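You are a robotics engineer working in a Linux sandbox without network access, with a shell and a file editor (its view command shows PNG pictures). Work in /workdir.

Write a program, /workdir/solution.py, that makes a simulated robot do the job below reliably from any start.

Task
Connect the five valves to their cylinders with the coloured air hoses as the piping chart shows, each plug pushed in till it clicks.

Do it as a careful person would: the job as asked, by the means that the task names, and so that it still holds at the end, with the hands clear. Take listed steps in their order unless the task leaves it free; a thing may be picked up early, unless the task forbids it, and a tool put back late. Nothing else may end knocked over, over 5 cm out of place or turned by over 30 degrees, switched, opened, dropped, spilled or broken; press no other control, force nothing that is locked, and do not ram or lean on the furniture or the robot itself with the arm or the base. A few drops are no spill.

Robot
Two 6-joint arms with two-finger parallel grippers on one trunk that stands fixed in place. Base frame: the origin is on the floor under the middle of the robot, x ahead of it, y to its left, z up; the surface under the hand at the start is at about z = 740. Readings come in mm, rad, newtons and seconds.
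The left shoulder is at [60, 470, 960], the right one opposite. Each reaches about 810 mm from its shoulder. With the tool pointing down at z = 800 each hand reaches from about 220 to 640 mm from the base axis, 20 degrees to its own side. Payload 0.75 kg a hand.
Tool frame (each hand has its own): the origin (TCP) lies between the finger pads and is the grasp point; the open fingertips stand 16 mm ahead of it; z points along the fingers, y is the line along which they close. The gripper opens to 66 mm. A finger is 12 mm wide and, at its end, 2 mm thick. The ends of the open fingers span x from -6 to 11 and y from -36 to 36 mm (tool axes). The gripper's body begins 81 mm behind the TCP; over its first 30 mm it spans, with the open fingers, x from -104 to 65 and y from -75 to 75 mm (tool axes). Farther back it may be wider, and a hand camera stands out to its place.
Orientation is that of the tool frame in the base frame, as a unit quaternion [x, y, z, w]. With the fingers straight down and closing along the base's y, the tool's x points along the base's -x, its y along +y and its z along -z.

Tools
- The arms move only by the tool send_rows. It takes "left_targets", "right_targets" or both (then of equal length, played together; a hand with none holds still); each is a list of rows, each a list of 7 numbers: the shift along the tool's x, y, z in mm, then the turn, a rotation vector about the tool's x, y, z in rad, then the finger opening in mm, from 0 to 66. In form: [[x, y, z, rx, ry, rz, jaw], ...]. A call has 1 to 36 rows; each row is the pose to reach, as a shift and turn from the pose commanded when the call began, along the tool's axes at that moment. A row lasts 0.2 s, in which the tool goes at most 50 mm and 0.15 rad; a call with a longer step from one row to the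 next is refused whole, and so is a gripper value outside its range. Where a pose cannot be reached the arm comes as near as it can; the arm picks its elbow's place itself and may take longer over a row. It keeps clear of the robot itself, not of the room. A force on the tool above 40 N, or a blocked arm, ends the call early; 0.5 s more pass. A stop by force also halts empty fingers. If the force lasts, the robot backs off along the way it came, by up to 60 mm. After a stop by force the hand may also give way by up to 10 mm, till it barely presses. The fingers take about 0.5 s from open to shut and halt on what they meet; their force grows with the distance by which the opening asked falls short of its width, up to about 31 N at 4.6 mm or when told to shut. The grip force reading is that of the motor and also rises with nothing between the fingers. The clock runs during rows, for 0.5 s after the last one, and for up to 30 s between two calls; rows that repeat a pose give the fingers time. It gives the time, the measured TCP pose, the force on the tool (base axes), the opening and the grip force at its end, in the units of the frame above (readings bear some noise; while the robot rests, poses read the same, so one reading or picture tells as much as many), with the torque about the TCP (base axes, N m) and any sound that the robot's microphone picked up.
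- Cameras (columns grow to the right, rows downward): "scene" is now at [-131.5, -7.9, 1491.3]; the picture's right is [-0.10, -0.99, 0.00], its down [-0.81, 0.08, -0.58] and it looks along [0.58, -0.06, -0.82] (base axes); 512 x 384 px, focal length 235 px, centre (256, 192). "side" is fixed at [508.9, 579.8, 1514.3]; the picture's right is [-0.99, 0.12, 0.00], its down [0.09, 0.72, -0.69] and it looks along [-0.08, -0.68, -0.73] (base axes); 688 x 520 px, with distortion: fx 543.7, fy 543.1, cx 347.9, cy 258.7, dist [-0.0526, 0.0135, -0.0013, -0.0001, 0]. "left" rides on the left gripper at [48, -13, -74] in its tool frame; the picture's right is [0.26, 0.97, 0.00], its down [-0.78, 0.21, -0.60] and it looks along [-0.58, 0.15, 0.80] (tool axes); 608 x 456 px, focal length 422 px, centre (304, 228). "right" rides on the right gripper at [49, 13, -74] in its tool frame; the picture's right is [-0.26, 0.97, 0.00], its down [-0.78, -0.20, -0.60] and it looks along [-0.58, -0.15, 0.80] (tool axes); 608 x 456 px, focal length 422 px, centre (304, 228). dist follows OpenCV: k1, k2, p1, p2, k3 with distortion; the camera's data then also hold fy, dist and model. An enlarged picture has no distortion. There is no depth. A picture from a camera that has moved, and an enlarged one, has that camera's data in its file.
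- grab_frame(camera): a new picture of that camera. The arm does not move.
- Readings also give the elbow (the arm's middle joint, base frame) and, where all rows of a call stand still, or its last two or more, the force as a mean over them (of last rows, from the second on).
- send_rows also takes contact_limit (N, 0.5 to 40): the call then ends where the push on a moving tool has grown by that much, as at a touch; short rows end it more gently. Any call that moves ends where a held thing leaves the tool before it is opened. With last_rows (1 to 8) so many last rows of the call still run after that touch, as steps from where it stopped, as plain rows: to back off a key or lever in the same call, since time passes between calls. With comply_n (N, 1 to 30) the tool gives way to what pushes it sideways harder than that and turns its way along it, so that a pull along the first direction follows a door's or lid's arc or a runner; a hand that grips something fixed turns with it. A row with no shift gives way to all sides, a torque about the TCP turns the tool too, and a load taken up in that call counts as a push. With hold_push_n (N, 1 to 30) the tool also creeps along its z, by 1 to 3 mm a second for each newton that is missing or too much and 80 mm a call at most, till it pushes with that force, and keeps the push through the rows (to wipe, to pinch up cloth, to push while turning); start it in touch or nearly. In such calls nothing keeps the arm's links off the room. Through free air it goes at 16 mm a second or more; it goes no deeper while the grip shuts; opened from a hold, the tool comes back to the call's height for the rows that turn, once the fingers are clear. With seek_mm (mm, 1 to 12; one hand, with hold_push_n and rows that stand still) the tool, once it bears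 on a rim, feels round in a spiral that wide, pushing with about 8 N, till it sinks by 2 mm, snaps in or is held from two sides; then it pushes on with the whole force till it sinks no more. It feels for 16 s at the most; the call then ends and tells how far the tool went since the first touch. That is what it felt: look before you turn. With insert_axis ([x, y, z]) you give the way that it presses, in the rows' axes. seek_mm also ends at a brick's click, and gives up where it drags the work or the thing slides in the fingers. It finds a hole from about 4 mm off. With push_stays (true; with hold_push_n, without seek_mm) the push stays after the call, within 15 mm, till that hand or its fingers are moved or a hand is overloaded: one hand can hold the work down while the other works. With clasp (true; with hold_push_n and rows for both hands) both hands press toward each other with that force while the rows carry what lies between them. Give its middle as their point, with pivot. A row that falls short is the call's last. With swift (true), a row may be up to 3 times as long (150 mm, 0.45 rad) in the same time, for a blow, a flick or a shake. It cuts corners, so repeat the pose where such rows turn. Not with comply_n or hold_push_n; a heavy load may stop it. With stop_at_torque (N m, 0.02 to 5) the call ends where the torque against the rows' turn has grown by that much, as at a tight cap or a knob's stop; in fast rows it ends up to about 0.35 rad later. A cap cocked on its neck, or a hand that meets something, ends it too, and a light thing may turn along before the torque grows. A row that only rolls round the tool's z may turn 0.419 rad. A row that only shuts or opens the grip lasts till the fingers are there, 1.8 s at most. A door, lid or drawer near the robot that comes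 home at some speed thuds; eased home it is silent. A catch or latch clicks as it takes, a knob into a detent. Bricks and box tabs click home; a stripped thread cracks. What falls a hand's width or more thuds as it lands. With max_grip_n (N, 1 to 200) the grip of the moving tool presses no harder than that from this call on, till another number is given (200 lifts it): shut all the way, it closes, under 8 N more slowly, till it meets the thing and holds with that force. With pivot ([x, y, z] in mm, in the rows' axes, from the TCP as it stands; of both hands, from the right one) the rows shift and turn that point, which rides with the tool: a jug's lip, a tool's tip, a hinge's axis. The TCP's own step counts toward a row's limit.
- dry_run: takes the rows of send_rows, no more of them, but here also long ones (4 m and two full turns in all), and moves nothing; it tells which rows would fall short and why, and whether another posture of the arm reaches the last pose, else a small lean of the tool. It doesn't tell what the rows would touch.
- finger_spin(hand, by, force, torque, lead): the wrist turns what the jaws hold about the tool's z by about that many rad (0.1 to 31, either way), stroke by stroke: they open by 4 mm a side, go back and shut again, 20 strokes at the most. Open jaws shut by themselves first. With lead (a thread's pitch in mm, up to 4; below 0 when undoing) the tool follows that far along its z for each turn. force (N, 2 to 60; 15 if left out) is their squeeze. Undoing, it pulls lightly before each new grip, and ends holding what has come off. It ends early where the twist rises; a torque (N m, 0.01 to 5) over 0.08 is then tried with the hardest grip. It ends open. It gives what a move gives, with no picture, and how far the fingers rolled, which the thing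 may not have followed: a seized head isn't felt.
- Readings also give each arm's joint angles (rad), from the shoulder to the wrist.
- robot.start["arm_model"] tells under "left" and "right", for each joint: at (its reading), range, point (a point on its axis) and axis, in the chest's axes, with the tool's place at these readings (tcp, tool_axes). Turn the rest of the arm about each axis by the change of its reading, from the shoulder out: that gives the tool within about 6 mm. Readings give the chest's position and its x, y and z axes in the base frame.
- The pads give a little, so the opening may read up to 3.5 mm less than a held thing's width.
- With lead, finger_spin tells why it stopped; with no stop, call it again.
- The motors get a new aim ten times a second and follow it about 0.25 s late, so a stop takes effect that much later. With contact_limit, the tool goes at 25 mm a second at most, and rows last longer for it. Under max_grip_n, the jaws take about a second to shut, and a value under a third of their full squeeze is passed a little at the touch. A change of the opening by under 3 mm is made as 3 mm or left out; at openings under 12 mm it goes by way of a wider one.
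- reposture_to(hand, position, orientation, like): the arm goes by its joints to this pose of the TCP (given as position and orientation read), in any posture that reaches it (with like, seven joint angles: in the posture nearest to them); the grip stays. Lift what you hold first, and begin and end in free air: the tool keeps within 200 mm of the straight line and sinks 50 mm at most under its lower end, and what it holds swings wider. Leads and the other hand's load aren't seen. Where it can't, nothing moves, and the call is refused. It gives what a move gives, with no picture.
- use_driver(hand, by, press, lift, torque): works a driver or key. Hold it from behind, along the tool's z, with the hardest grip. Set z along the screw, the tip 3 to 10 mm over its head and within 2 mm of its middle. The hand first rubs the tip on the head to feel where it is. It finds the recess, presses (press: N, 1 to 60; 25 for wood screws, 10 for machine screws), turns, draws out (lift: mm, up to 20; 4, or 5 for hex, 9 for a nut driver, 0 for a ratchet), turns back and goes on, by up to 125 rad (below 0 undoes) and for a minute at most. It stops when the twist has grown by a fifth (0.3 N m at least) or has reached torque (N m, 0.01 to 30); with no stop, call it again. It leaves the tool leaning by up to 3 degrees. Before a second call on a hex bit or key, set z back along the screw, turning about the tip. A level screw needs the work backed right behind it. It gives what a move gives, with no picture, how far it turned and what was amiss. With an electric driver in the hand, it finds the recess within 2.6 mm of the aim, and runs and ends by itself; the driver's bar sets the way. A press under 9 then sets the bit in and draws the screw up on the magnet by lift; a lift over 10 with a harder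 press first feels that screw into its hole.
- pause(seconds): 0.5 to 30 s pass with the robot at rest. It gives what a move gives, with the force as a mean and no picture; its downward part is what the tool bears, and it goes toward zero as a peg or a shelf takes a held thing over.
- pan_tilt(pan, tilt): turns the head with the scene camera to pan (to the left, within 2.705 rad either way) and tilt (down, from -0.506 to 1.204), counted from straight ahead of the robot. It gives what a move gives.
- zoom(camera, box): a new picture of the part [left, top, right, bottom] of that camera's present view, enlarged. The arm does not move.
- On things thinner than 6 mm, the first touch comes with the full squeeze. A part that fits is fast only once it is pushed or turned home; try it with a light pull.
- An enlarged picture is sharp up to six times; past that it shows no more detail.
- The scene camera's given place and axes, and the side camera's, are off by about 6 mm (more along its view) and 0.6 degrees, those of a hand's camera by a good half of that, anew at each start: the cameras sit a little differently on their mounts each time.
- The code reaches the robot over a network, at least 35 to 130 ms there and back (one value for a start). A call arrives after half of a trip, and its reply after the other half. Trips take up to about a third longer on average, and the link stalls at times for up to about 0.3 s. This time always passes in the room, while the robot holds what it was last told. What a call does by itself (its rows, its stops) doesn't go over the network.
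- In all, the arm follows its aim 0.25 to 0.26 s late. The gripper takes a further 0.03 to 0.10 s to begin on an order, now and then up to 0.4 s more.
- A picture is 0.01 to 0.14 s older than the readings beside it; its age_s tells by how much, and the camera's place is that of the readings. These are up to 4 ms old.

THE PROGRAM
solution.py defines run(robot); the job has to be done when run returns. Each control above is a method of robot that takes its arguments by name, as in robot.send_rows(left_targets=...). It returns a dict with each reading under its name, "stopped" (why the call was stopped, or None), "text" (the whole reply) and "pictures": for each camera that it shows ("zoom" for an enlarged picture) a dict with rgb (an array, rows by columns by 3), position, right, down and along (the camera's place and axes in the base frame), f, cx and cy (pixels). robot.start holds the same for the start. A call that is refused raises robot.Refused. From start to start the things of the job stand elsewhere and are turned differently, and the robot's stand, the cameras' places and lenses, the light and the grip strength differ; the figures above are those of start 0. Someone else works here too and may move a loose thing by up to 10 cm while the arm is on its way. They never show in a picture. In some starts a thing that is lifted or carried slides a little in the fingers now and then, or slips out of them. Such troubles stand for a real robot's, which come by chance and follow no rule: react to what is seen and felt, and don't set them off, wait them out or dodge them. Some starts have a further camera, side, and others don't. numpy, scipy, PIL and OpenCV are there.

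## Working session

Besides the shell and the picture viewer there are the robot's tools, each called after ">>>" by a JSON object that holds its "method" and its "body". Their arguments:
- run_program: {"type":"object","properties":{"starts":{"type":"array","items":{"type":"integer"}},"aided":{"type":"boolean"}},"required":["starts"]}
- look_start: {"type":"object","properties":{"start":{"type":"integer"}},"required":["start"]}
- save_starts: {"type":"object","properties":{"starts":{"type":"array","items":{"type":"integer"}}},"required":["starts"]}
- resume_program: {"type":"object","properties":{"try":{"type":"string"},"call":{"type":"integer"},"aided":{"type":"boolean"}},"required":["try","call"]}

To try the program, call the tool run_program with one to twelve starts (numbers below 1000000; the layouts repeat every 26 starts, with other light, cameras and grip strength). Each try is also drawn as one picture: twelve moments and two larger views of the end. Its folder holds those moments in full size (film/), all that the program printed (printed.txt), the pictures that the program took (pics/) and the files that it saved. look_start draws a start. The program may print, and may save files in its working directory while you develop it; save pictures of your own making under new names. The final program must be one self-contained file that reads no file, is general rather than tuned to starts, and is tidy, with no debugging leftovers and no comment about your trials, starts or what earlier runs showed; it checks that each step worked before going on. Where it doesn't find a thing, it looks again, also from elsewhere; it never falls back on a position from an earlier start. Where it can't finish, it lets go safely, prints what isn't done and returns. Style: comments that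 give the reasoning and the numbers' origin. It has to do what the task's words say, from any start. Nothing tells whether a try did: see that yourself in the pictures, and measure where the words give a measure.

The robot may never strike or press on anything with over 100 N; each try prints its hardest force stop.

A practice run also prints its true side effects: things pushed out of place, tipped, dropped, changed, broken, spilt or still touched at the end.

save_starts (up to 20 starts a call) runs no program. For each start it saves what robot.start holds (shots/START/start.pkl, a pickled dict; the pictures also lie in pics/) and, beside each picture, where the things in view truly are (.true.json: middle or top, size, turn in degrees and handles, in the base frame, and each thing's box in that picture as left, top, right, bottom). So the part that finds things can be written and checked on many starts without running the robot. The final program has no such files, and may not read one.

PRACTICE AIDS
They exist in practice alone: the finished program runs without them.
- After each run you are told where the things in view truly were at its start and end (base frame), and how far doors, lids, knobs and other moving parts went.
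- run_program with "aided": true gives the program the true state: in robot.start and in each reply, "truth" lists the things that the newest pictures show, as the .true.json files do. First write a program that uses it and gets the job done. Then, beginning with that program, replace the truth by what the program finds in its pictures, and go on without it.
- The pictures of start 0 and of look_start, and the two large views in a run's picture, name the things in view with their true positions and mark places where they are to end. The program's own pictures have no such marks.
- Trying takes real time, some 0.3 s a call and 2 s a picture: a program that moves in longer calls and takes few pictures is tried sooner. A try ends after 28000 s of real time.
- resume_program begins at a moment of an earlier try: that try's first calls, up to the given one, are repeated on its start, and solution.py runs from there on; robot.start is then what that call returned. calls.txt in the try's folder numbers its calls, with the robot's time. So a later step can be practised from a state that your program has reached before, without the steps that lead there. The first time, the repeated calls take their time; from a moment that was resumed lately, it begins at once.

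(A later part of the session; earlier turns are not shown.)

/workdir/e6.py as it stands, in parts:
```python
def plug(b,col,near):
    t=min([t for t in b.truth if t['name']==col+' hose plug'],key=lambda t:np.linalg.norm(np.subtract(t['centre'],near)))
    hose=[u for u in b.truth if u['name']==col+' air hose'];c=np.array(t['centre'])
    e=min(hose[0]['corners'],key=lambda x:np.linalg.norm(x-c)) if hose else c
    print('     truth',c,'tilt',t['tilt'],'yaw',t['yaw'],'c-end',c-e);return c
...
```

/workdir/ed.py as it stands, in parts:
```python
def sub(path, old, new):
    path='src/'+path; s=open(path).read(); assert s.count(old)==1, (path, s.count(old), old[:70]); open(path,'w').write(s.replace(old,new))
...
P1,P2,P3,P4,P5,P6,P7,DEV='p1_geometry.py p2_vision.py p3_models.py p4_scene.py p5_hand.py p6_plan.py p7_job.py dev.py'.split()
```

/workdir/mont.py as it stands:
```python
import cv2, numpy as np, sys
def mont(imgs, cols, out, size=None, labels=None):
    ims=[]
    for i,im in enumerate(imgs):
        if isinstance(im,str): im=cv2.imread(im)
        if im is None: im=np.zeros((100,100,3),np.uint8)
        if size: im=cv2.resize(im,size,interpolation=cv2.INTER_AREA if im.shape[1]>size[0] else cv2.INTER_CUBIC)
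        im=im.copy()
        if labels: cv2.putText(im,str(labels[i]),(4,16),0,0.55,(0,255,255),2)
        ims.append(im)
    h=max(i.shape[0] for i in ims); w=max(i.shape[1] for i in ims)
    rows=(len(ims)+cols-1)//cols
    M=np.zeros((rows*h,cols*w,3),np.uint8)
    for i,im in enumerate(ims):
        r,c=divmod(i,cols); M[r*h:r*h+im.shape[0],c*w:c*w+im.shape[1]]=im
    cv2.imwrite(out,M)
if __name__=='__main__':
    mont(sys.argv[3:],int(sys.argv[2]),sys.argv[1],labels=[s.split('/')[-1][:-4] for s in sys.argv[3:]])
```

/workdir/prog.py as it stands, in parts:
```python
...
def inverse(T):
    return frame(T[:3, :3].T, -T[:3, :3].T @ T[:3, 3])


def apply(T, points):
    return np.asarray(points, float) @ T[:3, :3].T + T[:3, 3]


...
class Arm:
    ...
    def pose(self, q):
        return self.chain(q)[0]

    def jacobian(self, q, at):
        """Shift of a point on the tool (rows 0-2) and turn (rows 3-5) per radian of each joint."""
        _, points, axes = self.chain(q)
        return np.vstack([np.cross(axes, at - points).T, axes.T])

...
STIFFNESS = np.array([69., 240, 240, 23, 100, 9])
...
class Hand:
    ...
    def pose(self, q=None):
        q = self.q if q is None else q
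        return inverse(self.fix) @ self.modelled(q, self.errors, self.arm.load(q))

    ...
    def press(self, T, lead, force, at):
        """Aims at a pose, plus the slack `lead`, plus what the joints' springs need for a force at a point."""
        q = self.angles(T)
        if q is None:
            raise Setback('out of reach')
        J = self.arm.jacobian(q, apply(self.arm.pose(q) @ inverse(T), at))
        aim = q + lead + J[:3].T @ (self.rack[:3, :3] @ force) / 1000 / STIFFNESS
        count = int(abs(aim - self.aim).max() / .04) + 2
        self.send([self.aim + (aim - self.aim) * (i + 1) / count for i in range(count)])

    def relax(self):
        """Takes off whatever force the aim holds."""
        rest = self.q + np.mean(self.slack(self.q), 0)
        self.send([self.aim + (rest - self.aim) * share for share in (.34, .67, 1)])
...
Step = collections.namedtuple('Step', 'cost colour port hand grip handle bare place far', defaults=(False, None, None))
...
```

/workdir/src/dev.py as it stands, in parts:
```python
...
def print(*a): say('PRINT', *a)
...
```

```bash
cd /workdir && sed -n 315,425p src/p7_job.py; cat src/p4_scene.py | sed -n 90,215p
```

```text
        hand.step_to(shifted(T, -55 * X + 55 * Z))
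        hand.learn(sighting)

    # ---- choosing what to do

    def ports(self, colour):
        return [port for port, c in enumerate(self.colours) if c == colour]

    def empty_ports(self, colour):
        """A hose's empty ports, its valve's first: the other end then lies out at the side, clear of the loops."""
        return sorted(set(self.ports(colour)) - self.seated, key=lambda port: port not in VALVES)

    def loose_ends(self, colour):
        """For each loose end of a hose: its plug (None if that does not show) and the hose's line from there."""
        line = self.survey.lines[colour]
        lines = [line, line[::-1]] if len(line) > 12 else []
        for port in self.seated.intersection(self.ports(colour)):
            lines = sorted(lines, key=lambda line: -np.linalg.norm(line[0] - PORT_Y[port] * Y))[:1]
        plugs = [None] * len(lines)
        for plug in self.survey.plugs[colour][::-1] if lines else []:
            plugs[np.argmin([np.linalg.norm(line[0] - plug[:3, 3]) for line in lines])] = plug
        return list(zip(plugs, lines))

    def crowding(self, colour, plug, margin=0.):
        """From 0 to 1 as other hoses come from just outside the open fingers to touching the sleeve.

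        A connected hose may hang in the air, where the head camera misplaces it by some 8 mm.
        """
        room = min(self.survey.finger_room(plug, [c]) - 8 * (not self.empty_ports(c)) for c in COLOURS if c != colour)
        return np.clip((21 + margin - room) / (9 + margin), 0, 1)

    def hands_for(self, port):
        """(cost, hand) for the hands that reach a port. Far from its shoulder an arm's weak waist gives way."""
        ways = [(port_roll(hand, inverse(PLUGGING_GRIPS[0].tool), port), hand) for hand in self.hands]
        lever = lambda hand: abs(apply(hand.rack, PORT_Y[port] * Y)[1] - hand.arm.points[1, 1])
        return [(way[0] + max(0, lever(hand) - 450) / 4, hand) for way, hand in ways if way]

    def far_ends(self, colour, port, other):
        """(cost, hand, far) for each hand that can hang a hose up, with the best place for its second plug."""
        choices = []
        for cost, hand in self.hands_for(port):
            places = []
            for x, slack in itertools.product(range(-250, -119, 15), (0, 35)):
                # From its port a hose makes a quarter turn of about 120 mm radius, which saves it 50 mm.
                far = np.array([x, PORT_Y[port] + hand.sign * (HOSE_LENGTH + 50 - slack + x), LYING])
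                plug = frame(spin(Z, hand.sign * 80 * DEG), far)
                free = self.survey.value(self.survey.foreign, far[None])[0]
                if free > 45 and hand.room(self.dangling(inverse(PLUGGING_GRIPS[0].tool), far, HANG)) > .1:
                    onward = self.direct(colour, other, plug, 8)
                    places.append((min(onward.cost if onward else 200, 200) + 2 * max(0, 85 - free) + slack / 3
                                   + 60 * self.crowding(colour, plug, 35) + abs(x + 190) / 8, far))
            choices += [(cost + c / 2, hand, far) for c, far in sorted(places, key=lambda place: place[0])[:1]]
        return choices

    def direct(self, colour, port, plug, spare=0.):
        """The step that takes a plug straight to its port, or None."""
        steps = []
        for cost, hand, *far in self.reachers[port]:
            grip = best_grip(PLUGGING_GRIPS, hand, plug, self.survey, spare)
            if grip:
                steps.append(Step(cost + grip[0], colour, port, hand, grip[1], plug, False, None, *far))
        return cheapest(steps)

    def moving(self, colour, port, handle, ahead=0.):
        """The step that lays a plug where it can be gripped for its port, or None.

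        The handle is the plug itself, or a place on the hose with the plug so many mm ahead of it.
        """
        grips = [(grip.cost(hand, handle, self.survey), hand, grip) for hand in self.hands
                 for grip in (HOSE_GRIPS if ahead else MOVING_GRIPS)]
        grips = sorted((g for g in grips if g[0] is not None), key=lambda g: g[0])[:8]
        # From a seated plug the hose runs straight for some 85 mm before it bends.
        anchors = [(-90, PORT_Y[p], LYING) for p in self.ports(colour) if p in self.seated]
        reach, end = .88 * (HOSE_LENGTH - 85 - ahead), apply(handle, ahead * X)
        least_way = min(35 + 20 * sum(step.port == port for step in self.history), 100)
        places, turns = [], range(-25, 26, 25) if ahead else range(-150, 151, 25)
        for x, dy, turn in itertools.product(range(-115, -221, -26), range(-240, 241, 40), turns if grips else []):
            place = plug = frame(spin(Z, heading(handle) + turn * DEG), (x, handle[1, 3] + dy, LYING))
            shift = place[:3, 3] - handle[:3, 3]
            onward = shift @ handle[:3, 0]
            if ahead:  # what is ahead of the fingers is pushed, or else trails after them
                way = unit(end + max(0, onward) * handle[:3, 0] - place[:3, 3])
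                plug = frame(spin(Z, np.arctan2(way[1], way[0])), place[:3, 3] + ahead * way)
            if (np.linalg.norm(shift) > least_way and abs(heading(plug)) < 115 * DEG
                    and self.survey.value(self.survey.foreign, plug[None, :3, 3]) > 60
                    and all(.45 * reach < np.linalg.norm(place[:3, 3] - anchor) < reach for anchor in anchors)):
                # Turning is dear, since the hose springs most of the way back; and pushed, it buckles.
                cost = np.linalg.norm(shift) / 4 + abs(turn) + max(0, -onward) / 4
                places.append((cost + 100 * self.crowding(colour, plug, 12), place, plug))
        easiest = min((reacher[0] for reacher in self.reachers[port]), default=0)
        for cost, place, plug in sorted(places, key=lambda p: p[0])[:120]:
            then = self.direct(colour, port, plug, 8)
            if then and then.cost < easiest + 40:
                for grip_cost, hand, grip in grips:
                    if grip.cost(hand, place, self.survey) is not None:
                        return Step(then.cost + 40 + cost / 2 + grip_cost, colour, port, hand, grip, handle, ahead > 0, place)
        return None

    def tugging(self, colour, port, line):
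        """The step that frees a plug by its hose: from under others, off the rack or up over the bench's edge."""
        hidden = np.clip(HOSE_LENGTH - 5 * len(line), 0, 180)
        handles = []
        for i in range(10, min(len(line) - 25, 50), 3):
            way = line[i - 3] - line[i + 3]
            handle = frame(spin(Z, np.arctan2(way[1], way[0])), line[i]) @ frame(p=-GRIP * X)
            # Near the rack a hose may hang in the air, where the head camera misplaces it.
            cost = i + 150 * self.crowding(colour, handle, 5) + max(0, line[i, 0] + 60)
            handles.append((cost + self.repeats(colour, handle, True), handle, 5 * i + hidden))
        handles = [h for h in sorted(handles, key=lambda h: h[0])
                   if any(best_grip(HOSE_GRIPS, hand, h[1], self.survey) for hand in self.hands)]
        for cost, handle, ahead in handles[:4]:
    """
    paper = cv2.blur(cv2.dilate(view.rgb, np.ones((41, 41))), (41, 41))
    ink = 1 - view.rgb / (paper + 1)
    inks = np.array([unit(share) for share in INKS.values()])
    columns, votes = np.arange(view.size[0]), collections.Counter()
    for slope, row in itertools.product(np.arange(-.2, .21, .02), range(0, view.size[1], 3)):
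        cut = ink[np.clip(row + slope * (columns - columns.mean()), 0, view.size[1] - 1).astype(int), columns]
        flips = np.flatnonzero(np.diff(np.r_[0, cut.max(1) > .45, 0])).reshape(-1, 2)
        strokes = [cut[a:b].mean(0) for a, b in flips if 1 < b - a < 13 and cut[a:b].max() > .55]
        if len(strokes) == len(PORTS):
            colours = tuple(list(INKS)[(inks @ stroke).argmax()] for stroke in strokes)
            if len({colours[port] for port in VALVES}) == 5 and all(colours.count(c) == 2 for c in INKS):
                votes[colours] += 1
    colours, count = max(votes.items(), key=lambda vote: vote[1], default=(None, 0))
    return colours if count >= max(3, .7 * votes.total()) else None


class Survey:
    """What lies on the bench now, from the head camera's pictures; `camera` is its pose in the rack's frame."""

    XS, YS = np.arange(-400., 60, 2), np.arange(-600., 560, 2)

    def __init__(self, views, camera):
        self.views, self.T = views, inverse(camera)
        self.image, source = top_view(views, self.T, self.XS, self.YS, LYING)
        self.grid = np.stack(np.meshgrid(self.XS, self.YS, [LYING], indexing='ij'), -1)[:, :, 0]
        self.bench = np.median(self.image[(source >= 0) & (abs(self.grid[..., 0] + 120) < 100)
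                                          & (abs(self.grid[..., 1]) < 350)], 0)
        self.map_bench(source >= 0)
        self.lines = {colour: self.trace(colour) for colour in COLOURS}
        self.plugs = {colour: self.find(colour) for colour in COLOURS}

    def map_bench(self, seen):
        """Tells open bench, with whatever thin things lie on it, from bulky things and the void round it."""
        r, g, b = cv2.split(np.log((self.image + 10) / (self.bench + 10)))
        green = seen & (abs(g - r) < .14) & (abs(g - b) < .14)
        likes = likeness(self.image, self.bench)
        # Hoses and plugs are under 25 mm thick, and side by side they are still not one colour.
        disc = cv2.getStructuringElement(cv2.MORPH_ELLIPSE, (13, 13))
        thick = lambda mask: cv2.morphologyEx(np.uint8(mask), cv2.MORPH_OPEN, disc) > 0
        self.hoses = {c: (like > .5) & ~thick(like > .5) for c, like in likes.items()}
        bulky = thick(~green & ~np.any(list(self.hoses.values()), 0))
        self.open = ~bulky & (self.grid[..., 0] < 0)
        for c in COLOURS:
            self.hoses[c] &= (cv2.erode(np.uint8(~bulky), np.ones((3, 3))) > 0) & (self.grid[..., 0] < -2)
        rack = (self.grid[..., 0] > -14) & (self.grid[..., 1] > -400) & (self.grid[..., 1] < 340)
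        self.foreign = cv2.distanceTransform(np.uint8(~bulky | rack), cv2.DIST_L2, 3) * 2
        self.right_end = self.YS[(green & self.open).sum(0) > 10].min()

    def value(self, image, points):
        """A map's values at points of the rack's frame."""
        uv = np.stack([points[..., 1] - self.YS[0], points[..., 0] - self.XS[0]], -1) / 2 + .5
        return sample(np.float32(image), uv)

    def trace(self, colour):
        """The middle line of what shows of a hose, as points 5 mm apart; it may pass under other hoses."""
        grown = lambda colours, size: cv2.dilate(np.uint8(sum(self.hoses[c] for c in colours)), np.ones((size, size))) > 0
        own = self.hoses[colour] & (self.foreign > 12)
        if colour == 'black':  # the shaded side of any hose looks black
            own &= ~grown(set(COLOURS) - {colour}, 5)
        _, labels, stats, _ = cv2.connectedComponentsWithStats(np.uint8(own))
        ways = grown(COLOURS, 5)
        points, areas = self.grid[ways], (stats[labels, cv2.CC_STAT_AREA] * own)[ways]
        if not (areas > 40).any():
            return np.zeros((0, 3))
        tree, own, end = KDTree(points), areas > 8, areas.argmax()
        graph = tree.sparse_distance_matrix(tree, 3, output_type='coo_matrix').multiply(np.where(own, 1, 12)).tocsr()
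        # The place farthest along the hose from any of its points is an end, and from there the other end.
        for _ in range(2):
            cost, before = dijkstra(graph, indices=end, return_predecessors=True)
            gains = np.linalg.norm(points - points[np.maximum(before, 0)], axis=1) * np.where(own, 1, -.4)
            gone = np.zeros(len(points))
            for i in np.argsort(cost)[1:np.isfinite(cost).sum()]:
                gone[i] = gone[before[i]] + gains[i]
            end = gone.argmax()
        path = [end]
        while before[path[-1]] >= 0:
            path.append(before[path[-1]])
        line = np.array([np.average(points[near], 0, own[near] + .01) for near in tree.query_ball_point(points[path], 9)])
        along = np.r_[0, np.linalg.norm(np.diff(line, axis=0), axis=1).cumsum()]
        return np.array([np.interp(np.arange(0, along[-1] + 1, 5), along, values) for values in line.T]).T

    def find(self, colour):
        """The loose plugs of a colour, best first; one that shows less clearly counts only at an end of its hose."""
        core = (cv2.blur(np.float32(self.hoses[colour]), (5, 5)) > .7) & (self.foreign > 18) & (self.grid[..., 0] < -18)
        plugs = []
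        for view in self.views:
            like = likeness(view.rgb, self.bench)[colour]
            for score, plug in find_plugs(view, self.T, like, self.grid[core], np.arange(0, 360, 6) * DEG):
                margin = view.margin(view.pixels(apply(self.T @ plug, [[-40, 0, 0], [25, 0, 0]]))).min()
                plugs.append((score + min(margin, 0) / 50, plug))
        kept = []
        for score, plug in sorted(plugs, key=lambda found: -found[0]):
            sleeve = apply(plug, GRIP * X)
            line = self.lines[colour]
            at_end = len(line) and np.linalg.norm(line[[0, -1]] - plug[:3, 3], axis=1).min() < 28
            if score > 1.25 - .25 * at_end and all(np.linalg.norm(sleeve - apply(k, GRIP * X)) > 22 for k in kept):
                kept.append(plug)
        return kept

    def shows_plug(self, port, colour):
        """Whether a port holds a sleeve of the colour."""
        points = apply(self.T @ seat(port), np.mgrid[-20:-3:2, -3:4:3, 0:1].reshape(3, -1).T)
        view = max(self.views, key=lambda view: view.margin(view.pixels(points)).min())
        return likeness(sample(view.rgb, view.pixels(points)), self.bench)[colour].mean() > .25

    def clearance(self, points):
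        """The least distance of points from the foreign things on the bench and from the bench's right end.

        Such things are taken to be up to 70 mm high and to fill all that they cover in the picture.
        """
        low = points[points[:, 2] < BENCH + 70]
        eye = inverse(self.T)[:3, 3]
        shadows = eye + (low - eye) * ((LYING - eye[2]) / (low[:, 2:] - eye[2]))
        return min(self.value(self.foreign, shadows).min() if len(low) else 99, points[:, 1].min() - self.right_end)

    def finger_room(self, plug, colours):
        """How near (mm) the middle lines of these hoses come to where the fingers grip a plug.

        Another plug counts as two hoses side by side, and the fingers are narrow along the plug.
        """
        flanks = np.mgrid[-18:19:6, -5:6:10, 0:1].reshape(3, -1).T
        others = [self.lines[c] for c in colours] + [apply(p, flanks) for c in colours for p in self.plugs[c]]
        others = apply(inverse(plug), np.vstack(others + [1000 * Z])) - GRIP * X
        others[:, 0] = np.maximum(abs(others[:, 0]) - 5, 0) * 2
        return np.linalg.norm(others, axis=1).min()
```

```bash
cd /workdir && cat t13.py ed.py build.sh; cat src/p1_geometry.py
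```

```text
from t12 import *
import sys,prog
def mkjob(run,D):
    class R: start=pickle.load(open('shots/%d/start.pkl'%(int(run.split('start')[1])%26),'rb'));Refused=Exception
    j=Job(R);j.colours=D['colours']
    for h,d in zip(j.hands,D['hands']): h.rack,h.mount,h.errors=d['rack'],d['mount'],d['errors']
    return j
def desc(s):
    d=lambda T:'%s %.0f'%(np.round(T[:2,3]),heading(T)/DEG)
    return s and '%s %s %s cost %.0f %s lean %.0f roll %.0f %s %s %s'%(s.colour,PORTS[s.port],s.hand.side,s.cost,d(s.handle),s.grip.lean/DEG,s.grip.roll/DEG,'back'*s.grip.backward,'BARE'*bool(s.bare),('' if s.far is None else 'far %s'%s.far[:2]) if s.place is None else '-> '+d(s.place))
def setup(run,n,views,cam,D):
    j=mkjob(run,D);j.survey=S=Survey(views,cam);j.seated={p for p,c in enumerate(D['colours']) if S.shows_plug(p,c)}
    for p in list(j.seated):
        l=S.lines[D['colours'][p]]
        if not len(l) or np.linalg.norm(l[[0,-1],:2]-(0,PORT_Y[p]),axis=1).min()>35: j.seated.discard(p)
    return j
if __name__=='__main__':
    run=sys.argv[1];want=list(map(int,sys.argv[2:]))
    for n,views,cam,D in surveys(run):
        if want and n not in want: continue
        j=setup(run,n,views,cam,D)
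        t=time.time();s=j.next_step();print(n,desc(s),'%.1fs'%(time.time()-t))
        if want:
            for c in COLOURS:
                if j.empty_ports(c): print('     ',desc(j.step_for(c)),'|',[(round(r[0]),r[1].side) for r in j.reachers[j.empty_ports(c)[0]]])
def sub(path, old, new):
    path='src/'+path; s=open(path).read(); assert s.count(old)==1, (path, s.count(old), old[:70]); open(path,'w').write(s.replace(old,new))
def cut(path, start, end, new):
    path='src/'+path; s=open(path).read(); assert s.count(start)==1,(path,s.count(start),start); a=s.index(start); b=len(s) if end is None else s.index(end,a+1); open(path,'w').write(s[:a]+new+s[b:])
P1,P2,P3,P4,P5,P6,P7,DEV='p1_geometry.py p2_vision.py p3_models.py p4_scene.py p5_hand.py p6_plan.py p7_job.py dev.py'.split()
#!/bin/bash
# ./build.sh [extra files]: program -> prog.py (importable), program + extras -> solution.py
cat src/p*.py > prog.py
if [ "$1" != "-" ]; then cat prog.py "$@" > solution.py; fi
import collections
import contextlib
import itertools

import cv2
import numpy as np
from scipy.optimize import least_squares
from scipy.sparse.csgraph import dijkstra
from scipy.spatial import KDTree
from scipy.spatial.transform import Rotation

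X, Y, Z = np.eye(3)
DEG = np.pi / 180


# ---------------------------------------------------------------- geometry

def unit(v):
    v = np.asarray(v, float)
    return v / (np.linalg.norm(v) + 1e-12)


def wrap(angle):
    return (angle + np.pi) % (2 * np.pi) - np.pi


def spin(axis, angle):
    """Rotation matrix about a unit axis."""
    x, y, z = axis
    c, s = np.cos(angle), np.sin(angle)
    k = 1 - c
    return np.array([[c + x * x * k, x * y * k - z * s, x * z * k + y * s],
                     [x * y * k + z * s, c + y * y * k, y * z * k - x * s],
                     [x * z * k - y * s, y * z * k + x * s, c + z * z * k]])


def nearest_rotation(M):
    u, _, v = np.linalg.svd(M)
    return u @ v


def angle_about(axis, u, v):
    """The turn about an axis that takes u toward v."""
    x, y, z = axis
    across = np.array([y * u[2] - z * u[1], z * u[0] - x * u[2], x * u[1] - y * u[0]])
    return np.arctan2(across @ v, u @ v - (axis @ u) * (axis @ v))


def frame(R=np.eye(3), p=(0, 0, 0)):
    T = np.eye(4)
    T[:3, :3], T[:3, 3] = R, p
    return T


def inverse(T):
    return frame(T[:3, :3].T, -T[:3, :3].T @ T[:3, 3])


def apply(T, points):
    return np.asarray(points, float) @ T[:3, :3].T + T[:3, 3]


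def nudge(x):
    """The frame for six numbers: a shift and a rotation vector."""
    return frame(spin(unit(x[3:6]), np.linalg.norm(x[3:6])), x[:3])


def numbers(T):
    """The reverse of nudge."""
    return np.r_[T[:3, 3], Rotation.from_matrix(T[:3, :3]).as_rotvec()]


def shifted(T, by):
    return frame(T[:3, :3], T[:3, 3] + by)


def between(A, B, share):
    """The pose part of the way from A to B: straight, and turning evenly."""
    return A @ nudge(share * numbers(inverse(A) @ B))


def heading(T):
    return np.arctan2(T[1, 0], T[0, 0])


def spread(shift, turn):
    """Covariance of a nudge from standard deviations in mm and degrees."""
    return np.diag(np.r_[np.broadcast_to(shift, 3), np.broadcast_to(turn, 3) * DEG] ** 2)


class Arm:
    """Kinematics of one arm as its motors see it, in the base frame."""

    JOINTS = [0, 1, 3, 4, 5, 6]  # the readings hold a seventh angle that never moves

    def __init__(self, start, side):
        model = start['arm_model'][side]
        chest = frame(np.array(start['chest axes'], float).T, start['chest position'])
        pick = lambda name: np.array(model[name], float)[self.JOINTS]
        self.at, self.range = pick('at'), pick('range')
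        self.points = apply(chest, pick('point'))
        self.axes = np.array([unit(chest[:3, :3] @ a) for a in pick('axis')])
        self.tool = chest @ frame(nearest_rotation(np.array(model['tool_axes']).T), model['tcp'])
        self.wrist = apply(inverse(self.tool), self.points[4])

    def chain(self, q):
        """The tool's pose, and a point and the direction of each joint's axis."""
        R, t, points, axes = np.eye(3), np.zeros(3), [], []
        for axis, point, angle in zip(self.axes, self.points, q - self.at):
            points.append(R @ point + t)
            axes.append(R @ axis)
            turn = spin(axis, angle)
            t, R = t + R @ (point - turn @ point), R @ turn
        return frame(R, t) @ self.tool, np.array(points), np.array(axes)

    def pose(self, q):
        return self.chain(q)[0]

    def jacobian(self, q, at):
        """Shift of a point on the tool (rows 0-2) and turn (rows 3-5) per radian of each joint."""
        _, points, axes = self.chain(q)
        return np.vstack([np.cross(axes, at - points).T, axes.T])

    def load(self, q):
        """Gravity's torque on each joint in N m, for rough masses at elbow, wrist and gripper."""
        T, points, axes = self.chain(q)
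        weights = ((2, points[2], 7.), (3, points[4], 7.), (6, apply(T, [-10, 0, -120]), 8.))
        torque = np.zeros(6)
        for carriers, place, newtons in weights:
            torque[:carriers] += (np.cross(place - points, -newtons * Z) * axes).sum(1)[:carriers]
        return torque / 1000

    def angles(self, T):
        """Joint angles for a tool pose, elbow up and wrist bent down; None beyond the arm's length."""
        a, at = self.axes, self.at
        shoulder, elbow, wrist = self.points[[1, 2, 4]]
        goal = apply(T, self.wrist) - shoulder
        upper, fore = elbow - shoulder, wrist - elbow
        bend = (goal @ goal - upper @ upper - fore @ fore) / (2 * np.sqrt((upper @ upper) * (fore @ fore)))
        if abs(bend) > 1:
            return None
        d = np.zeros(6)
        d[0] = angle_about(a[0], wrist - shoulder, goal)
        bent = angle_about(a[2], upper, fore)
        d[2] = np.sign(bent) * np.arccos(bend) - bent
        R0, R2 = spin(a[0], d[0]), spin(a[2], d[2])
        d[1] = angle_about(a[1], upper + R2 @ fore, R0.T @ goal)
        rest = (R0 @ spin(a[1], d[1]) @ R2).T @ T[:3, :3] @ self.tool[:3, :3].T
        along = rest @ a[5]
        tip, tipped = np.arccos(np.clip(a[3] @ along, -1, 1)), angle_about(a[4], a[3], a[5])
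        d[4] = max(wrap(at[4] + k * tip - tipped) for k in (1, -1)) - at[4]
        R4 = spin(a[4], d[4])
        d[3] = angle_about(a[3], R4 @ a[5], along)
        d[5] = angle_about(a[5], a[4], (spin(a[3], d[3]) @ R4).T @ rest @ a[4])
        return wrap(at + d)

    def room(self, q):
        """Radians to the nearest joint limit, or to the straight wrist at which the arm sticks."""
        if q is None:
            return -1.
        return min((q - self.range[:, 0]).min(), (self.range[:, 1] - q).min(), q[4] - .2)
```

```bash
cd /workdir && python3 - <<'E'
from ed import *
sub(P5,'''        J = self.arm.jacobian(q, apply(self.arm.pose(q) @ inverse(T), at))
        aim = q + lead + J[:3].T @ (self.rack[:3, :3] @ force) / 1000 / STIFFNESS
''','''        J = self.arm.jacobian(q, apply(self.arm.pose(q) @ inverse(T), at))
        yields = J[:3].T @ self.rack[:3, :3] / 1000 / STIFFNESS[:, None]  # rad per N along the rack's axes
        # The robot counts as blocked once its weak waist lags by 0.13 rad. A side force, which the bore
        # bears, keeps the waist under that.
        waist = yields[0] @ force
        force = force - (waist - np.clip(waist, -.11, .11)) / yields[0, 1] * Y
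        aim = q + lead + yields @ force
''')
sub(P7,'''        return [(way[0] + max(0, lever(hand) - 450) / 4, hand) for way, hand in ways if way]''',
'''        return [(way[0] + max(0, lever(hand) - 450) / 1.5, hand) for way, hand in ways if way]''')
sub(P7,'''            if grip:
                steps.append(Step(cost + grip[0], colour''','''            if grip:
                cost += bool(far) * max(0, 100 - hand.sign * plug[1, 3]) / 5  # it lifts high only on its own side
                steps.append(Step(cost + grip[0], colour''')
E
./build.sh src/dev.py; ls runs/022* -d; for s in 0 1 2 8 9 11; do python3 t13.py runs/022_start$s $(ls runs/022_start$s/d*_survey.jpg | head -1 | sed 's/.*d0*\([0-9]*\)_survey.*/\1/') 2>&1 | cut -c1-170; done
```

```text
runs/022_start0
runs/022_start10
runs/022_start11
runs/022_start12
runs/022_start2
runs/022_start3
runs/022_start4
runs/022_start5
runs/022_start6
runs/022_start7
runs/022_start8
runs/022_start9
7 black VALVE D right cost 92 [-131. -346.] -76 lean 40 roll 0   far [-190. -355.] 4.5s
      red VALVE A left cost 77 [-143.  108.] 100 lean 0 roll 0   -> [-167.  228.] 100 | [(8, 'left'), (158, 'right')]
      blue VALVE B right cost 40 [-242. -185.] -92 lean 40 roll 0   far [-205. -256.] | [(105, 'left'), (40, 'right')]
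      yellow VALVE C left cost 145 [-33. 164.] 89 lean 0 roll 36 back  -> [-141.  244.] 89 | [(48, 'left'), (101, 'right')]
      green VALVE E right cost 82 [ -57. -225.] -84 lean 40 roll 12   far [-190. -397.] | [(0, 'right')]
      black VALVE D right cost 4 [-131. -346.] -76 lean 40 roll 0   far [-190. -355.] | [(153, 'left'), (4, 'right')]
Traceback (most recent call last):
  File "/workdir/t13.py", line 19, in <module>
    for n,views,cam,D in surveys(run):
                         ~~~~~~~^^^^^
  File "/workdir/t12.py", line 3, in surveys
    D=pickle.load(open(run+'/log.pkl','rb'))
                  ~~~~^^^^^^^^^^^^^^^^^^^^^
FileNotFoundError: [Errno 2] No such file or directory: 'runs/022_start1/log.pkl'
7 green VALVE E right cost 64 [ -93. -216.] -87 lean 40 roll 0   far [-190. -397.] 1.6s
      red VALVE A left cost 19 [-67. 285.] 75 lean 40 roll 0   far [-220.  332.] | [(9, 'left'), (148, 'right')]
      blue VALVE B right cost 27 [-241. -203.] -92 lean 40 roll 0   far [-145. -316.] | [(115, 'left'), (27, 'right')]
      yellow VALVE C right cost 123 [ -66. -324.] -89 lean 40 roll 12   far [-160. -343.] | [(57, 'left'), (102, 'right')]
      green VALVE E right cost 0 [ -93. -216.] -87 lean 40 roll 0   far [-190. -397.] | [(0, 'right')]
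      black VALVE D right cost 4 [-216. -292.] -90 lean 40 roll 0   far [-190. -355.] | [(157, 'left'), (4, 'right')]
7 green VALVE E right cost 70 [-174. -281.] -111 lean 40 roll 0   far [-175. -412.] 2.9s
      red VALVE A left cost 94 [-117.   81.] 104 lean 0 roll 0   -> [-193.  201.] 104 | [(32, 'left'), (172, 'right')]
      blue VALVE B right cost 53 [-236. -287.] -90 lean 40 roll -12   far [-130. -331.] | [(115, 'left'), (36, 'right')]
      yellow VALVE C left cost 141 [-25. 213.] 87 lean 0 roll 36 back  -> [-115.  213.] 87 | [(46, 'left'), (102, 'right')]
      green VALVE E right cost 1 [-174. -281.] -111 lean 40 roll 0   far [-175. -412.] | [(159, 'left'), (1, 'right')]
      black VALVE D right cost 4 [ -82. -367.] -72 lean 40 roll 0   far [-175. -370.] | [(127, 'left'), (4, 'right')]
7 green VALVE E right cost 60 [-142. -258.] -101 lean 40 roll 0   far [-190. -397.] 3.2s
      red VALVE A left cost 9 [-191.  244.] 94 lean 40 roll 0   far [-220.  332.] | [(9, 'left'), (151, 'right')]
      blue VALVE B right cost 40 [-249. -288.] -88 lean 40 roll -12   far [-205. -256.] | [(110, 'left'), (28, 'right')]
      yellow VALVE C left cost 155 [-31. 201.] 89 lean 0 roll 36 back  -> [-167.  321.] 89 | [(51, 'left'), (101, 'right')]
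      green VALVE E right cost 0 [-142. -258.] -101 lean 40 roll 0   far [-190. -397.] | [(0, 'right')]
      black VALVE D left cost 131 [-115.  320.] 83 lean 40 roll 0   far [-220.  206.] | [(131, 'left'), (4, 'right')]
7 green VALVE E right cost 94 [-133. -313.] -86 lean 40 roll 0   far [-190. -397.] 4.2s
      red VALVE A left cost 82 [-126.   60.] 97 lean 0 roll 0   -> [-167.  220.] 97 | [(9, 'left'), (141, 'right')]
      blue VALVE B right cost 39 [-250. -334.] -90 lean 40 roll 0   far [-190. -271.] | [(112, 'left'), (27, 'right')]
      yellow VALVE C left cost 162 [-43. 125.] 87 lean 0 roll 36 back  -> [-141.  205.] 87 | [(53, 'left'), (102, 'right')]
      green VALVE E right cost 17 [-133. -313.] -86 lean 40 roll 0   far [-190. -397.] | [(0, 'right')]
      black VALVE D right cost 5 [-216. -203.] -90 lean 40 roll 0   far [-175. -370.] | [(120, 'left'), (5, 'right')]ls: cannot access 'runs/022_start1/d*_survey.jpg': No such file or directory
```

>>> {"method": "run_program", "body": {"starts": [0,2,8,9]}}

```text
start 0: the program ran to its end; ended at 558 s after 390 calls; force stops 1, the hardest at 40 N; side effects: none; picture: runs/023_start0/film.png
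truly, at the start (base frame, mm): red air hose middle [429.0, -146.0, 745.0]; red hose plug middle [398.0, 78.0, 748.0], turned -173.0 degrees; red hose plug middle [460.0, -370.0, 748.0], turned -173.0 degrees; blue air hose middle [310.0, 13.0, 745.0]; blue hose plug middle [325.0, 239.0, 748.0], turned -5.0 degrees; blue hose plug middle [298.0, -213.0, 748.0], turned 176.0 degrees; yellow air hose middle [503.0, -91.0, 745.0]; yellow hose plug middle [508.0, 136.0, 748.0], turned 179.0 degrees; yellow hose plug middle [498.0, -317.0, 748.0], turned 178.0 degrees; black air hose middle [366.0, -151.0, 745.0]; black hose plug middle [327.0, 72.0, 748.0], turned -173.0 degrees; black hose plug middle [408.0, -373.0, 748.0], turned -171.0 degrees; green air hose middle [472.0, -29.0, 745.0]; green hose plug middle [460.0, 197.0, 748.0], turned -178.0 degrees; green hose plug middle [482.0, -255.0, 748.0], turned -178.0 degrees
truly, at the end (base frame, mm): red air hose middle [317.0, 55.0, 738.0]; red hose plug middle [531.0, 54.0, 780.0], turned -90.0 degrees; red hose plug middle [169.0, 64.0, 600.0], turned 150.0 degrees; blue air hose middle [326.0, -45.0, 745.0]; blue hose plug middle [185.0, -98.0, 612.0], turned 0.0 degrees; blue hose plug middle [531.0, 11.0, 780.0], turned 93.0 degrees; yellow air hose middle [327.0, 32.0, 746.0]; yellow hose plug middle [531.0, -29.0, 780.0], turned 94.0 degrees; yellow hose plug middle [187.0, 89.0, 611.0], turned 149.0 degrees; black air hose middle [318.0, -68.0, 738.0]; black hose plug middle [168.0, -76.0, 601.0], turned 15.0 degrees; black hose plug middle [531.0, -72.0, 780.0], turned -122.0 degrees; green air hose middle [417.0, -183.0, 762.0]; green hose plug middle [531.0, -260.0, 780.0], turned 92.0 degrees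; green hose plug middle [531.0, -114.0, 780.0], turned 91.0 degrees; red tape gun middle [459.0, 427.0, 769.0], turned 5.0 degrees
Traceback (most recent call last):
  File "solution.py", line 1899, in run
    job.work()
    ~~~~~~~~^^
  File "solution.py", line 1762, in work
    raise Setback('no loose plug can be seen or reached')
<run_path>.Setback: no loose plug can be seen or reached

seated 6 steps 8 cpu 59 real 562

start 2: the program ran to its end; ended at 449 s after 310 calls; force stops 0; side effects: none; picture: runs/023_start2/film.png
truly, at the start (base frame, mm): red air hose middle [424.0, 34.0, 746.0]; red hose plug middle [473.0, 255.0, 748.0], turned 174.0 degrees; red hose plug middle [372.0, -186.0, 747.0], turned -16.0 degrees; blue air hose middle [306.0, -5.0, 745.0]; blue hose plug middle [314.0, 221.0, 748.0], turned -2.0 degrees; blue hose plug middle [298.0, -231.0, 748.0], turned 178.0 degrees; yellow air hose middle [473.0, -128.0, 745.0]; yellow hose plug middle [473.0, 98.0, 748.0], turned 180.0 degrees; yellow hose plug middle [475.0, -355.0, 748.0], turned 180.0 degrees; black air hose middle [336.0, -93.0, 745.0]; black hose plug middle [349.0, 133.0, 748.0], turned 176.0 degrees; black hose plug middle [323.0, -319.0, 748.0], turned 176.0 degrees; green air hose middle [413.0, -23.0, 746.0]; green hose plug middle [352.0, 195.0, 747.0], turned -158.0 degrees; green hose plug middle [448.0, -246.0, 747.0], turned 4.0 degrees
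truly, at the end (base frame, mm): red air hose middle [318.0, 45.0, 739.0]; red hose plug middle [531.0, 54.0, 780.0], turned 93.0 degrees; red hose plug middle [175.0, 32.0, 597.0], turned -2.0 degrees; blue air hose middle [317.0, 5.0, 738.0]; blue hose plug middle [169.0, -1.0, 599.0], turned 26.0 degrees; blue hose plug middle [531.0, 12.0, 780.0], turned -91.0 degrees; yellow air hose middle [326.0, -85.0, 746.0]; yellow hose plug middle [192.0, -134.0, 609.0], turned -10.0 degrees; yellow hose plug middle [531.0, -30.0, 780.0], turned 91.0 degrees; black air hose middle [320.0, -98.0, 742.0]; black hose plug middle [174.0, -124.0, 604.0], turned 0.0 degrees; black hose plug middle [531.0, -72.0, 780.0], turned -96.0 degrees; green air hose middle [318.0, -103.0, 738.0]; green hose plug middle [172.0, -104.0, 600.0], turned -17.0 degrees; green hose plug middle [531.0, -114.0, 780.0], turned 91.0 degrees; red tape gun middle [459.0, 427.0, 769.0], turned 5.0 degrees
Traceback (most recent call last):
  File "solution.py", line 1899, in run
    job.work()
    ~~~~~~~~^^
  File "solution.py", line 1762, in work
    raise Setback('no loose plug can be seen or reached')
<run_path>.Setback: no loose plug can be seen or reached

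seated 5 steps 5 cpu 44 real 470

start 8: the program ran to its end; ended at 528 s after 356 calls; force stops 3, the hardest at 43 N; side effects: blue hose a on the floor; blue hose b on the floor; picture: runs/023_start8/film.png
truly, at the start (base frame, mm): red air hose middle [419.0, -170.0, 745.0]; red hose plug middle [373.0, 52.0, 748.0], turned -169.0 degrees; red hose plug middle [465.0, -392.0, 748.0], turned -169.0 degrees; blue air hose middle [255.0, -90.0, 745.0]; blue hose plug middle [256.0, 137.0, 748.0], turned 0.0 degrees; blue hose plug middle [254.0, -316.0, 748.0], turned 179.0 degrees; yellow air hose middle [464.0, -43.0, 745.0]; yellow hose plug middle [465.0, 184.0, 748.0], turned 179.0 degrees; yellow hose plug middle [463.0, -269.0, 748.0], turned 179.0 degrees; black air hose middle [346.0, -178.0, 747.0]; black hose plug middle [280.0, 39.0, 747.0], turned 15.0 degrees; black hose plug middle [408.0, -396.0, 747.0], turned -164.0 degrees; green air hose middle [356.0, -94.0, 745.0]; green hose plug middle [324.0, 127.0, 748.0], turned -161.0 degrees; green hose plug middle [317.0, -312.0, 748.0], turned -20.0 degrees; red tape gun middle [408.0, 427.0, 769.0], turned 5.0 degrees
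truly, at the end (base frame, mm): red air hose middle [268.0, 54.0, 737.0]; red hose plug middle [481.0, 54.0, 780.0], turned 90.0 degrees; red hose plug middle [120.0, 53.0, 599.0], turned 179.0 degrees; blue air hose middle [263.0, -148.0, 5.0]; blue hose plug middle [200.0, -359.0, 8.0], turned -130.0 degrees; blue hose plug middle [255.0, 74.0, 8.0], turned -169.0 degrees; yellow air hose middle [304.0, 77.0, 764.0]; yellow hose plug middle [481.0, -29.0, 780.0], turned -108.0 degrees; yellow hose plug middle [228.0, 272.0, 748.0], turned -178.0 degrees; black air hose middle [273.0, -114.0, 745.0]; black hose plug middle [130.0, -160.0, 609.0], turned 34.0 degrees; black hose plug middle [481.0, -72.0, 780.0], turned -90.0 degrees; green air hose middle [268.0, -108.0, 739.0]; green hose plug middle [124.0, -105.0, 598.0], turned -6.0 degrees; green hose plug middle [481.0, -114.0, 780.0], turned 92.0 degrees; red tape gun middle [408.0, 427.0, 769.0], turned 5.0 degrees
Traceback (most recent call last):
  File "solution.py", line 1899, in run
    job.work()
    ~~~~~~~~^^
  File "solution.py", line 1762, in work
    raise Setback('no loose plug can be seen or reached')
<run_path>.Setback: no loose plug can be seen or reached

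seated 4 steps 10 cpu 63 real 485

start 9: the program ran to its end; ended at 285 s after 215 calls; force stops 0; side effects: red hose a on the floor; red hose b on the floor; blue hose a on the floor; blue hose b on the floor; black hose a on the floor; black hose b on the floor; picture: runs/023_start9/film.png
truly, at the start (base frame, mm): red air hose middle [377.0, -9.0, 745.0]; red hose plug middle [350.0, 215.0, 747.0], turned -178.0 degrees; red hose plug middle [440.0, -226.0, 747.0], turned 19.0 degrees; blue air hose middle [283.0, -89.0, 745.0]; blue hose plug middle [276.0, 137.0, 748.0], turned 2.0 degrees; blue hose plug middle [291.0, -316.0, 748.0], turned -178.0 degrees; yellow air hose middle [508.0, -53.0, 745.0]; yellow hose plug middle [509.0, 173.0, 748.0], turned 179.0 degrees; yellow hose plug middle [507.0, -280.0, 748.0], turned 179.0 degrees; black air hose middle [388.0, 70.0, 746.0]; black hose plug middle [425.0, 292.0, 748.0], turned -10.0 degrees; black hose plug middle [324.0, -147.0, 747.0], turned 161.0 degrees; green air hose middle [426.0, -69.0, 745.0]; green hose plug middle [382.0, 149.0, 747.0], turned 18.0 degrees; green hose plug middle [398.0, -289.0, 747.0], turned 164.0 degrees; red tape gun middle [459.0, 427.0, 769.0], turned 5.0 degrees
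truly, at the end (base frame, mm): red air hose middle [152.0, -433.0, 4.0]; red hose plug middle [352.0, -338.0, 8.0], turned 121.0 degrees; red hose plug middle [-64.0, -450.0, 8.0], turned -100.0 degrees; blue air hose middle [218.0, 63.0, 45.0]; blue hose plug middle [211.0, -159.0, 34.0], turned -151.0 degrees; yellow air hose middle [318.0, -21.0, 739.0]; yellow hose plug middle [531.0, -30.0, 780.0], turned 89.0 degrees; yellow hose plug middle [172.0, -13.0, 598.0], turned 173.0 degrees; black air hose middle [156.0, -431.0, 7.0]; black hose plug middle [-15.0, -526.0, 8.0], turned 132.0 degrees; black hose plug middle [282.0, -526.0, 7.0], turned -175.0 degrees; green air hose middle [318.0, -108.0, 736.0]; green hose plug middle [170.0, -107.0, 597.0], turned 29.0 degrees; green hose plug middle [531.0, -114.0, 780.0], turned -93.0 degrees; red tape gun middle [459.0, 427.0, 769.0], turned 5.0 degrees; brown carton back bottom flap middle [344.0, 660.0, 751.0], turned to 0.0 degrees (shut 90.0, open 0.0)
truly, parts that move: brown carton back bottom flap turns from 90 (shut) to 0 (open) degrees: 0 at the start, 0 to 0 on the way, 0 at the end
Traceback (most recent call last):
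  File "solution.py", line 1899, in run
    job.work()
    ~~~~~~~~^^
  File "solution.py", line 1762, in work
    raise Setback('no loose plug can be seen or reached')
<run_path>.Setback: no loose plug can be seen or reached

seated 2 steps 3 cpu 36 real 365
```

```bash
cd /workdir && for s in 2 9; do grep -E "TAKE|PLUG|LAY|PRINT|NONE|STOP|SEATED|carried|heard" runs/023_start$s/dev.txt | cut -c1-140; echo; done; python3 mont.py v/a.png 3 runs/023_start2/d*_survey.jpg
```

```text
[31 55s] TAKE right green VALVE E [ -92.6 -216.   -31.3] yaw -87 pitch 0.0 lean 40 roll 0   crowd 0.00 cost 64
[41 74s] PLUG green VALVE E 0.0 far [-190.  -397.   -31.3]
[43 82s]   carried [ -98.7 -216.9  452.2] err [-1.2 -0.9  1.5] F [ 0.4  0.1 -5. ]
[44 84s]   carried [-112.3 -397.9  453.1] err [ 0.2 -0.8  2.4] F [5.3 2.  5.8]
[45 92s]   carried [-114.1  -85.4  107. ] err [-1.7 -1.4 -0.7] F [-3.6 -5.7  0.7]
[46 94s]   carried [-84.6 -80.5   1. ] err [-0.1  3.4 -1. ] F [-3.3 -3.4  3.2]
[67 115s] heard: snap
[71 121s] SEATED
[75 125s] TAKE left red VALVE A [-67.2 284.9 -31.3] yaw 76 pitch 0.0 lean 40 roll 0   crowd 0.00 cost 78
[85 143s] PLUG red VALVE A 0.0 far [-220.   332.   -31.3]
[87 151s]   carried [-97.7 284.4 449.7] err [-0.2 -0.6 -0.9] F [ 1.  -1.  -4.6]
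[88 152s]   carried [-143.2  332.4  453.6] err [-0.8  0.4  2.8] F [ 4.3 -5.   6.2]
[89 158s]   carried [-143.4   83.5  176. ] err [-0.9 -0.6  3.3] F [-3.9  9.1 -0.5]
[90 161s]   carried [-88.   79.8   3.2] err [-3.5 -4.   1.2] F [-0.1 -1.5  2.1]
[111 182s] heard: snap
[115 187s] SEATED
[119 191s] TAKE right black VALVE D [-216.  -293.   -31.3] yaw -90 pitch 0.0 lean 40 roll 0   crowd 0.00 cost 107
[129 210s] PLUG black VALVE D 0.0 far [-190.  -355.   -31.3]
[131 219s]   carried [-199.2 -291.5  450.9] err [-0.7  1.5  0.2] F [-1.7  1.9 -3.3]
[132 221s]   carried [-111.6 -356.5  451.3] err [ 0.9 -1.6  0.6] F [-5.3 -0.9 -6. ]
[133 229s]   carried [-110.8  -41.7  109.8] err [1.7 0.3 2.1] F [-3.9 -7.   1.3]
[134 231s]   carried [-84.9 -39.    5.5] err [-0.5  3.   3.5] F [-4.2 -5.9  3.6]
[155 252s] heard: snap
[159 258s] SEATED
[163 262s] TAKE right blue VALVE B [-245.5 -202.7  -31.3] yaw -88 pitch 0.0 lean 40 roll 0   crowd 0.00 cost 151
[173 280s] PLUG blue VALVE B 8.0 far [-190.  -271.   -31.3]
[175 288s]   carried [-229.6 -202.2  450.4] err [-1.5  0.5 -0.3] F [-0.1  1.2 -4.1]
[176 290s]   carried [-112.4 -270.8  452.2] err [0.  0.2 1.4] F [-2.5 -2.  -3.1]
[177 298s]   carried [-112.3   37.3  110.3] err [ 0.2 -4.6  2.6] F [-4.1 -9.3  0.1]
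[178 300s]   carried [-83.5  45.1   1.8] err [ 1.   3.1 -0.3] F [1.7 2.  1.4]
[218 340s] heard: snap
[222 346s] SEATED
[226 350s] TAKE right yellow VALVE C [ -65.8 -324.6  -31.3] yaw -90 pitch 0.0 lean 40 roll 12   crowd 0.00 cost 159
[236 367s] PLUG yellow VALVE C 0.0 far [-190.  -313.   -31.3]
[239 377s]   carried [ -98.8 -324.5  453.8] err [-1.3  0.1  3.1] F [-4.4 -0.9 -7.1]
[240 378s]   carried [-113.5 -313.5  451.1] err [-1.  -0.5  0.5] F [5.6 1.5 4.7]
[241 386s]   carried [-111.1    2.2  111.6] err [1.3 2.2 3.9] F [-4.3 -8.2  0.5]
[242 388s]   carried [-83.2   1.3   1. ] err [ 1.3  1.3 -1. ] F [-2.4 -3.3  3. ]
[280 425s] heard: snap
[284 431s] SEATED

[31 54s] TAKE right green VALVE E [-141.4 -257.9  -31.3] yaw -100 pitch 0.0 lean 40 roll 0   crowd 0.00 cost 60
[41 73s] PLUG green VALVE E 0.0 far [-190.  -397.   -31.3]
[44 82s]   carried [-125.2 -256.3  452.7] err [-1.3  1.5  1.9] F [-0.1  0.5 -5.3]
[45 85s]   carried [-112.  -398.9  451.1] err [ 0.4 -2.   0.3] F [5.5 1.9 6. ]
[46 92s] heard: thud, thud, thud, thud
[46 92s]   carried [-111.8  -84.7  110.7] err [ 0.6 -0.8  3. ] F [-4.2 -6.9  1.2]
[47 94s]   carried [-83.3 -80.9   4.4] err [1.1 2.9 2.3] F [-4.5 -4.3  3.5]
[102 147s] heard: snap
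[106 153s] SEATED
[110 157s] TAKE left yellow VALVE C [-29.  201.  -31.3] yaw 90 pitch 0.0 lean 0 roll 36 back  crowd 0.00 cost 171
[122 175s] LAY [-115.   241.   -31.3] yaw 90 pitch 0.0
[123 177s]   carried [-111.7  241.     4.1] err [ 3.9 -3.1  4.5] F [-0.5  0.4  2.3]
[130 186s] TAKE left yellow VALVE C [-118.3  242.9  -31.3] yaw 99 pitch 0.0 lean 40 roll -12   crowd 0.00 cost -92
[140 204s] PLUG yellow VALVE C -16.0 far [-190.   313.   -31.3]
[142 212s]   carried [-101.9  244.   453.1] err [-1.1  1.2  2.4] F [-5.   6.7 -9.1]
[143 213s]   carried [-112.   312.2  450.4] err [ 0.6 -0.8 -0.2] F [ 5.9 -6.5  6.5]
[144 221s]   carried [-112.7    0.   111.8] err [-0.4  0.2  3.9] F [-4.7 12.3  0.1]
[145 224s]   carried [-83.6  -0.4   1.3] err [ 0.8 -0.5 -0.8] F [-0.2  0.   3.7]
[183 260s] heard: snap
[187 266s] SEATED
```

View /workdir/runs/023_start2/film.png

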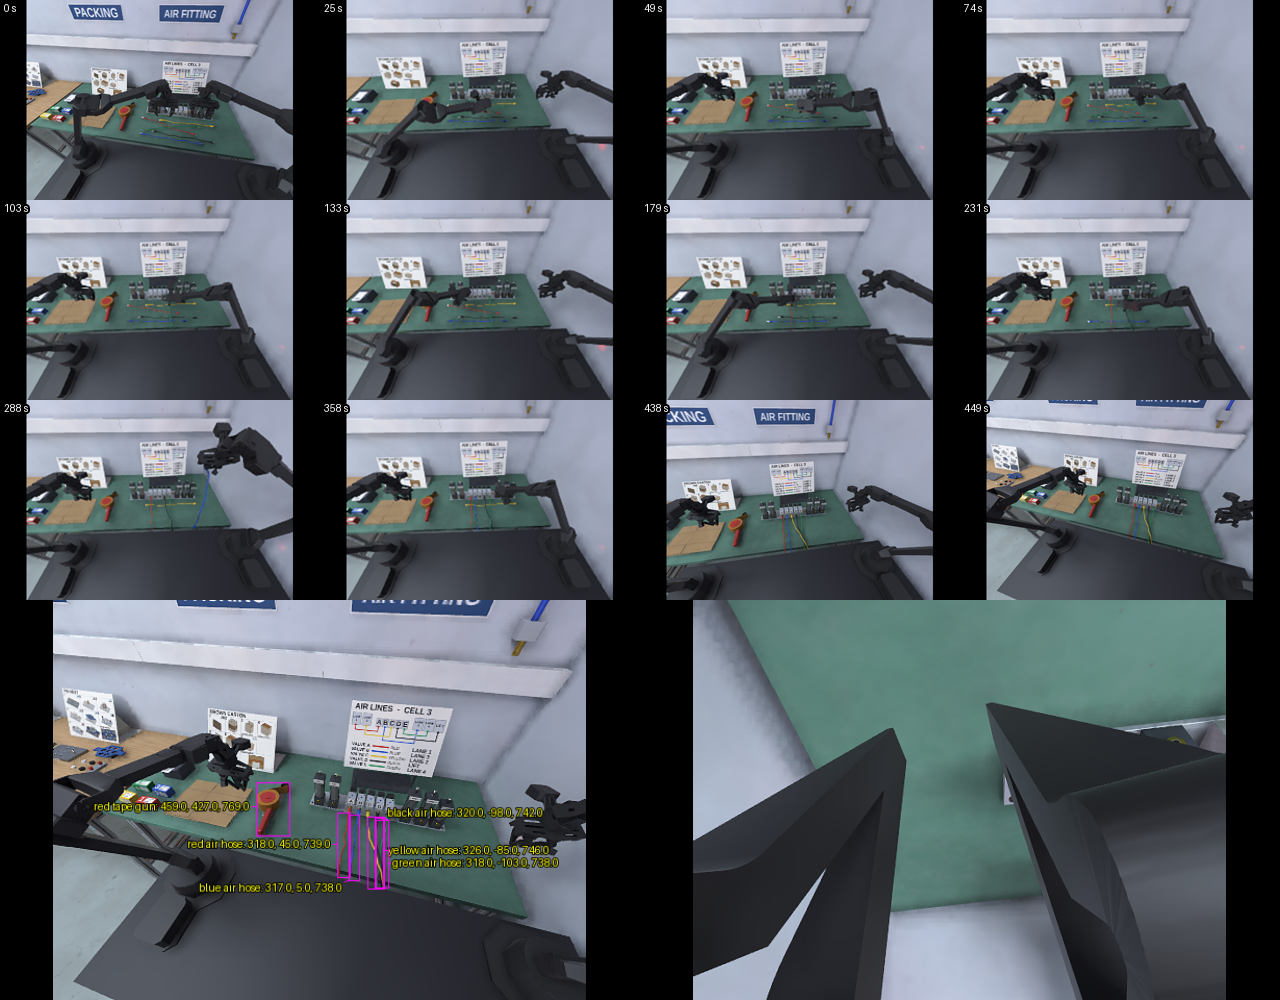

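```bash
cd /workdir && ls runs/023_start2/film runs/023_start9/film; ls runs/023_start2/pics | head -20; python3 -c "
from PIL import Image
import glob
for f in sorted(glob.glob('runs/023_start2/film/*')): print(f, Image.open(f).size)
" | head -3
```

```text
runs/023_start2/film:
00_0s.png
01_25s.png
02_49s.png
03_74s.png
04_103s.png
05_133s.png
06_179s.png
07_231s.png
08_288s.png
09_358s.png
10_438s.png
11_449s.png

runs/023_start9/film:
00_0s.png
01_18s.png
02_41s.png
03_64s.png
04_93s.png
05_110s.png
06_136s.png
07_163s.png
08_196s.png
09_236s.png
10_275s.png
11_285s.png
000_left.json
000_left.png
000_right.json
000_right.png
000_scene.json
000_scene.png
000_side.json
000_side.png
004_scene.json
004_scene.png
005_zoom.json
005_zoom.png
006_zoom.json
006_zoom.png
007_zoom.json
007_zoom.png
008_zoom.json
008_zoom.png
009_left.json
009_left.png
runs/023_start2/film/00_0s.png (640, 400)
runs/023_start2/film/01_25s.png (640, 400)
runs/023_start2/film/02_49s.png (640, 400)
```

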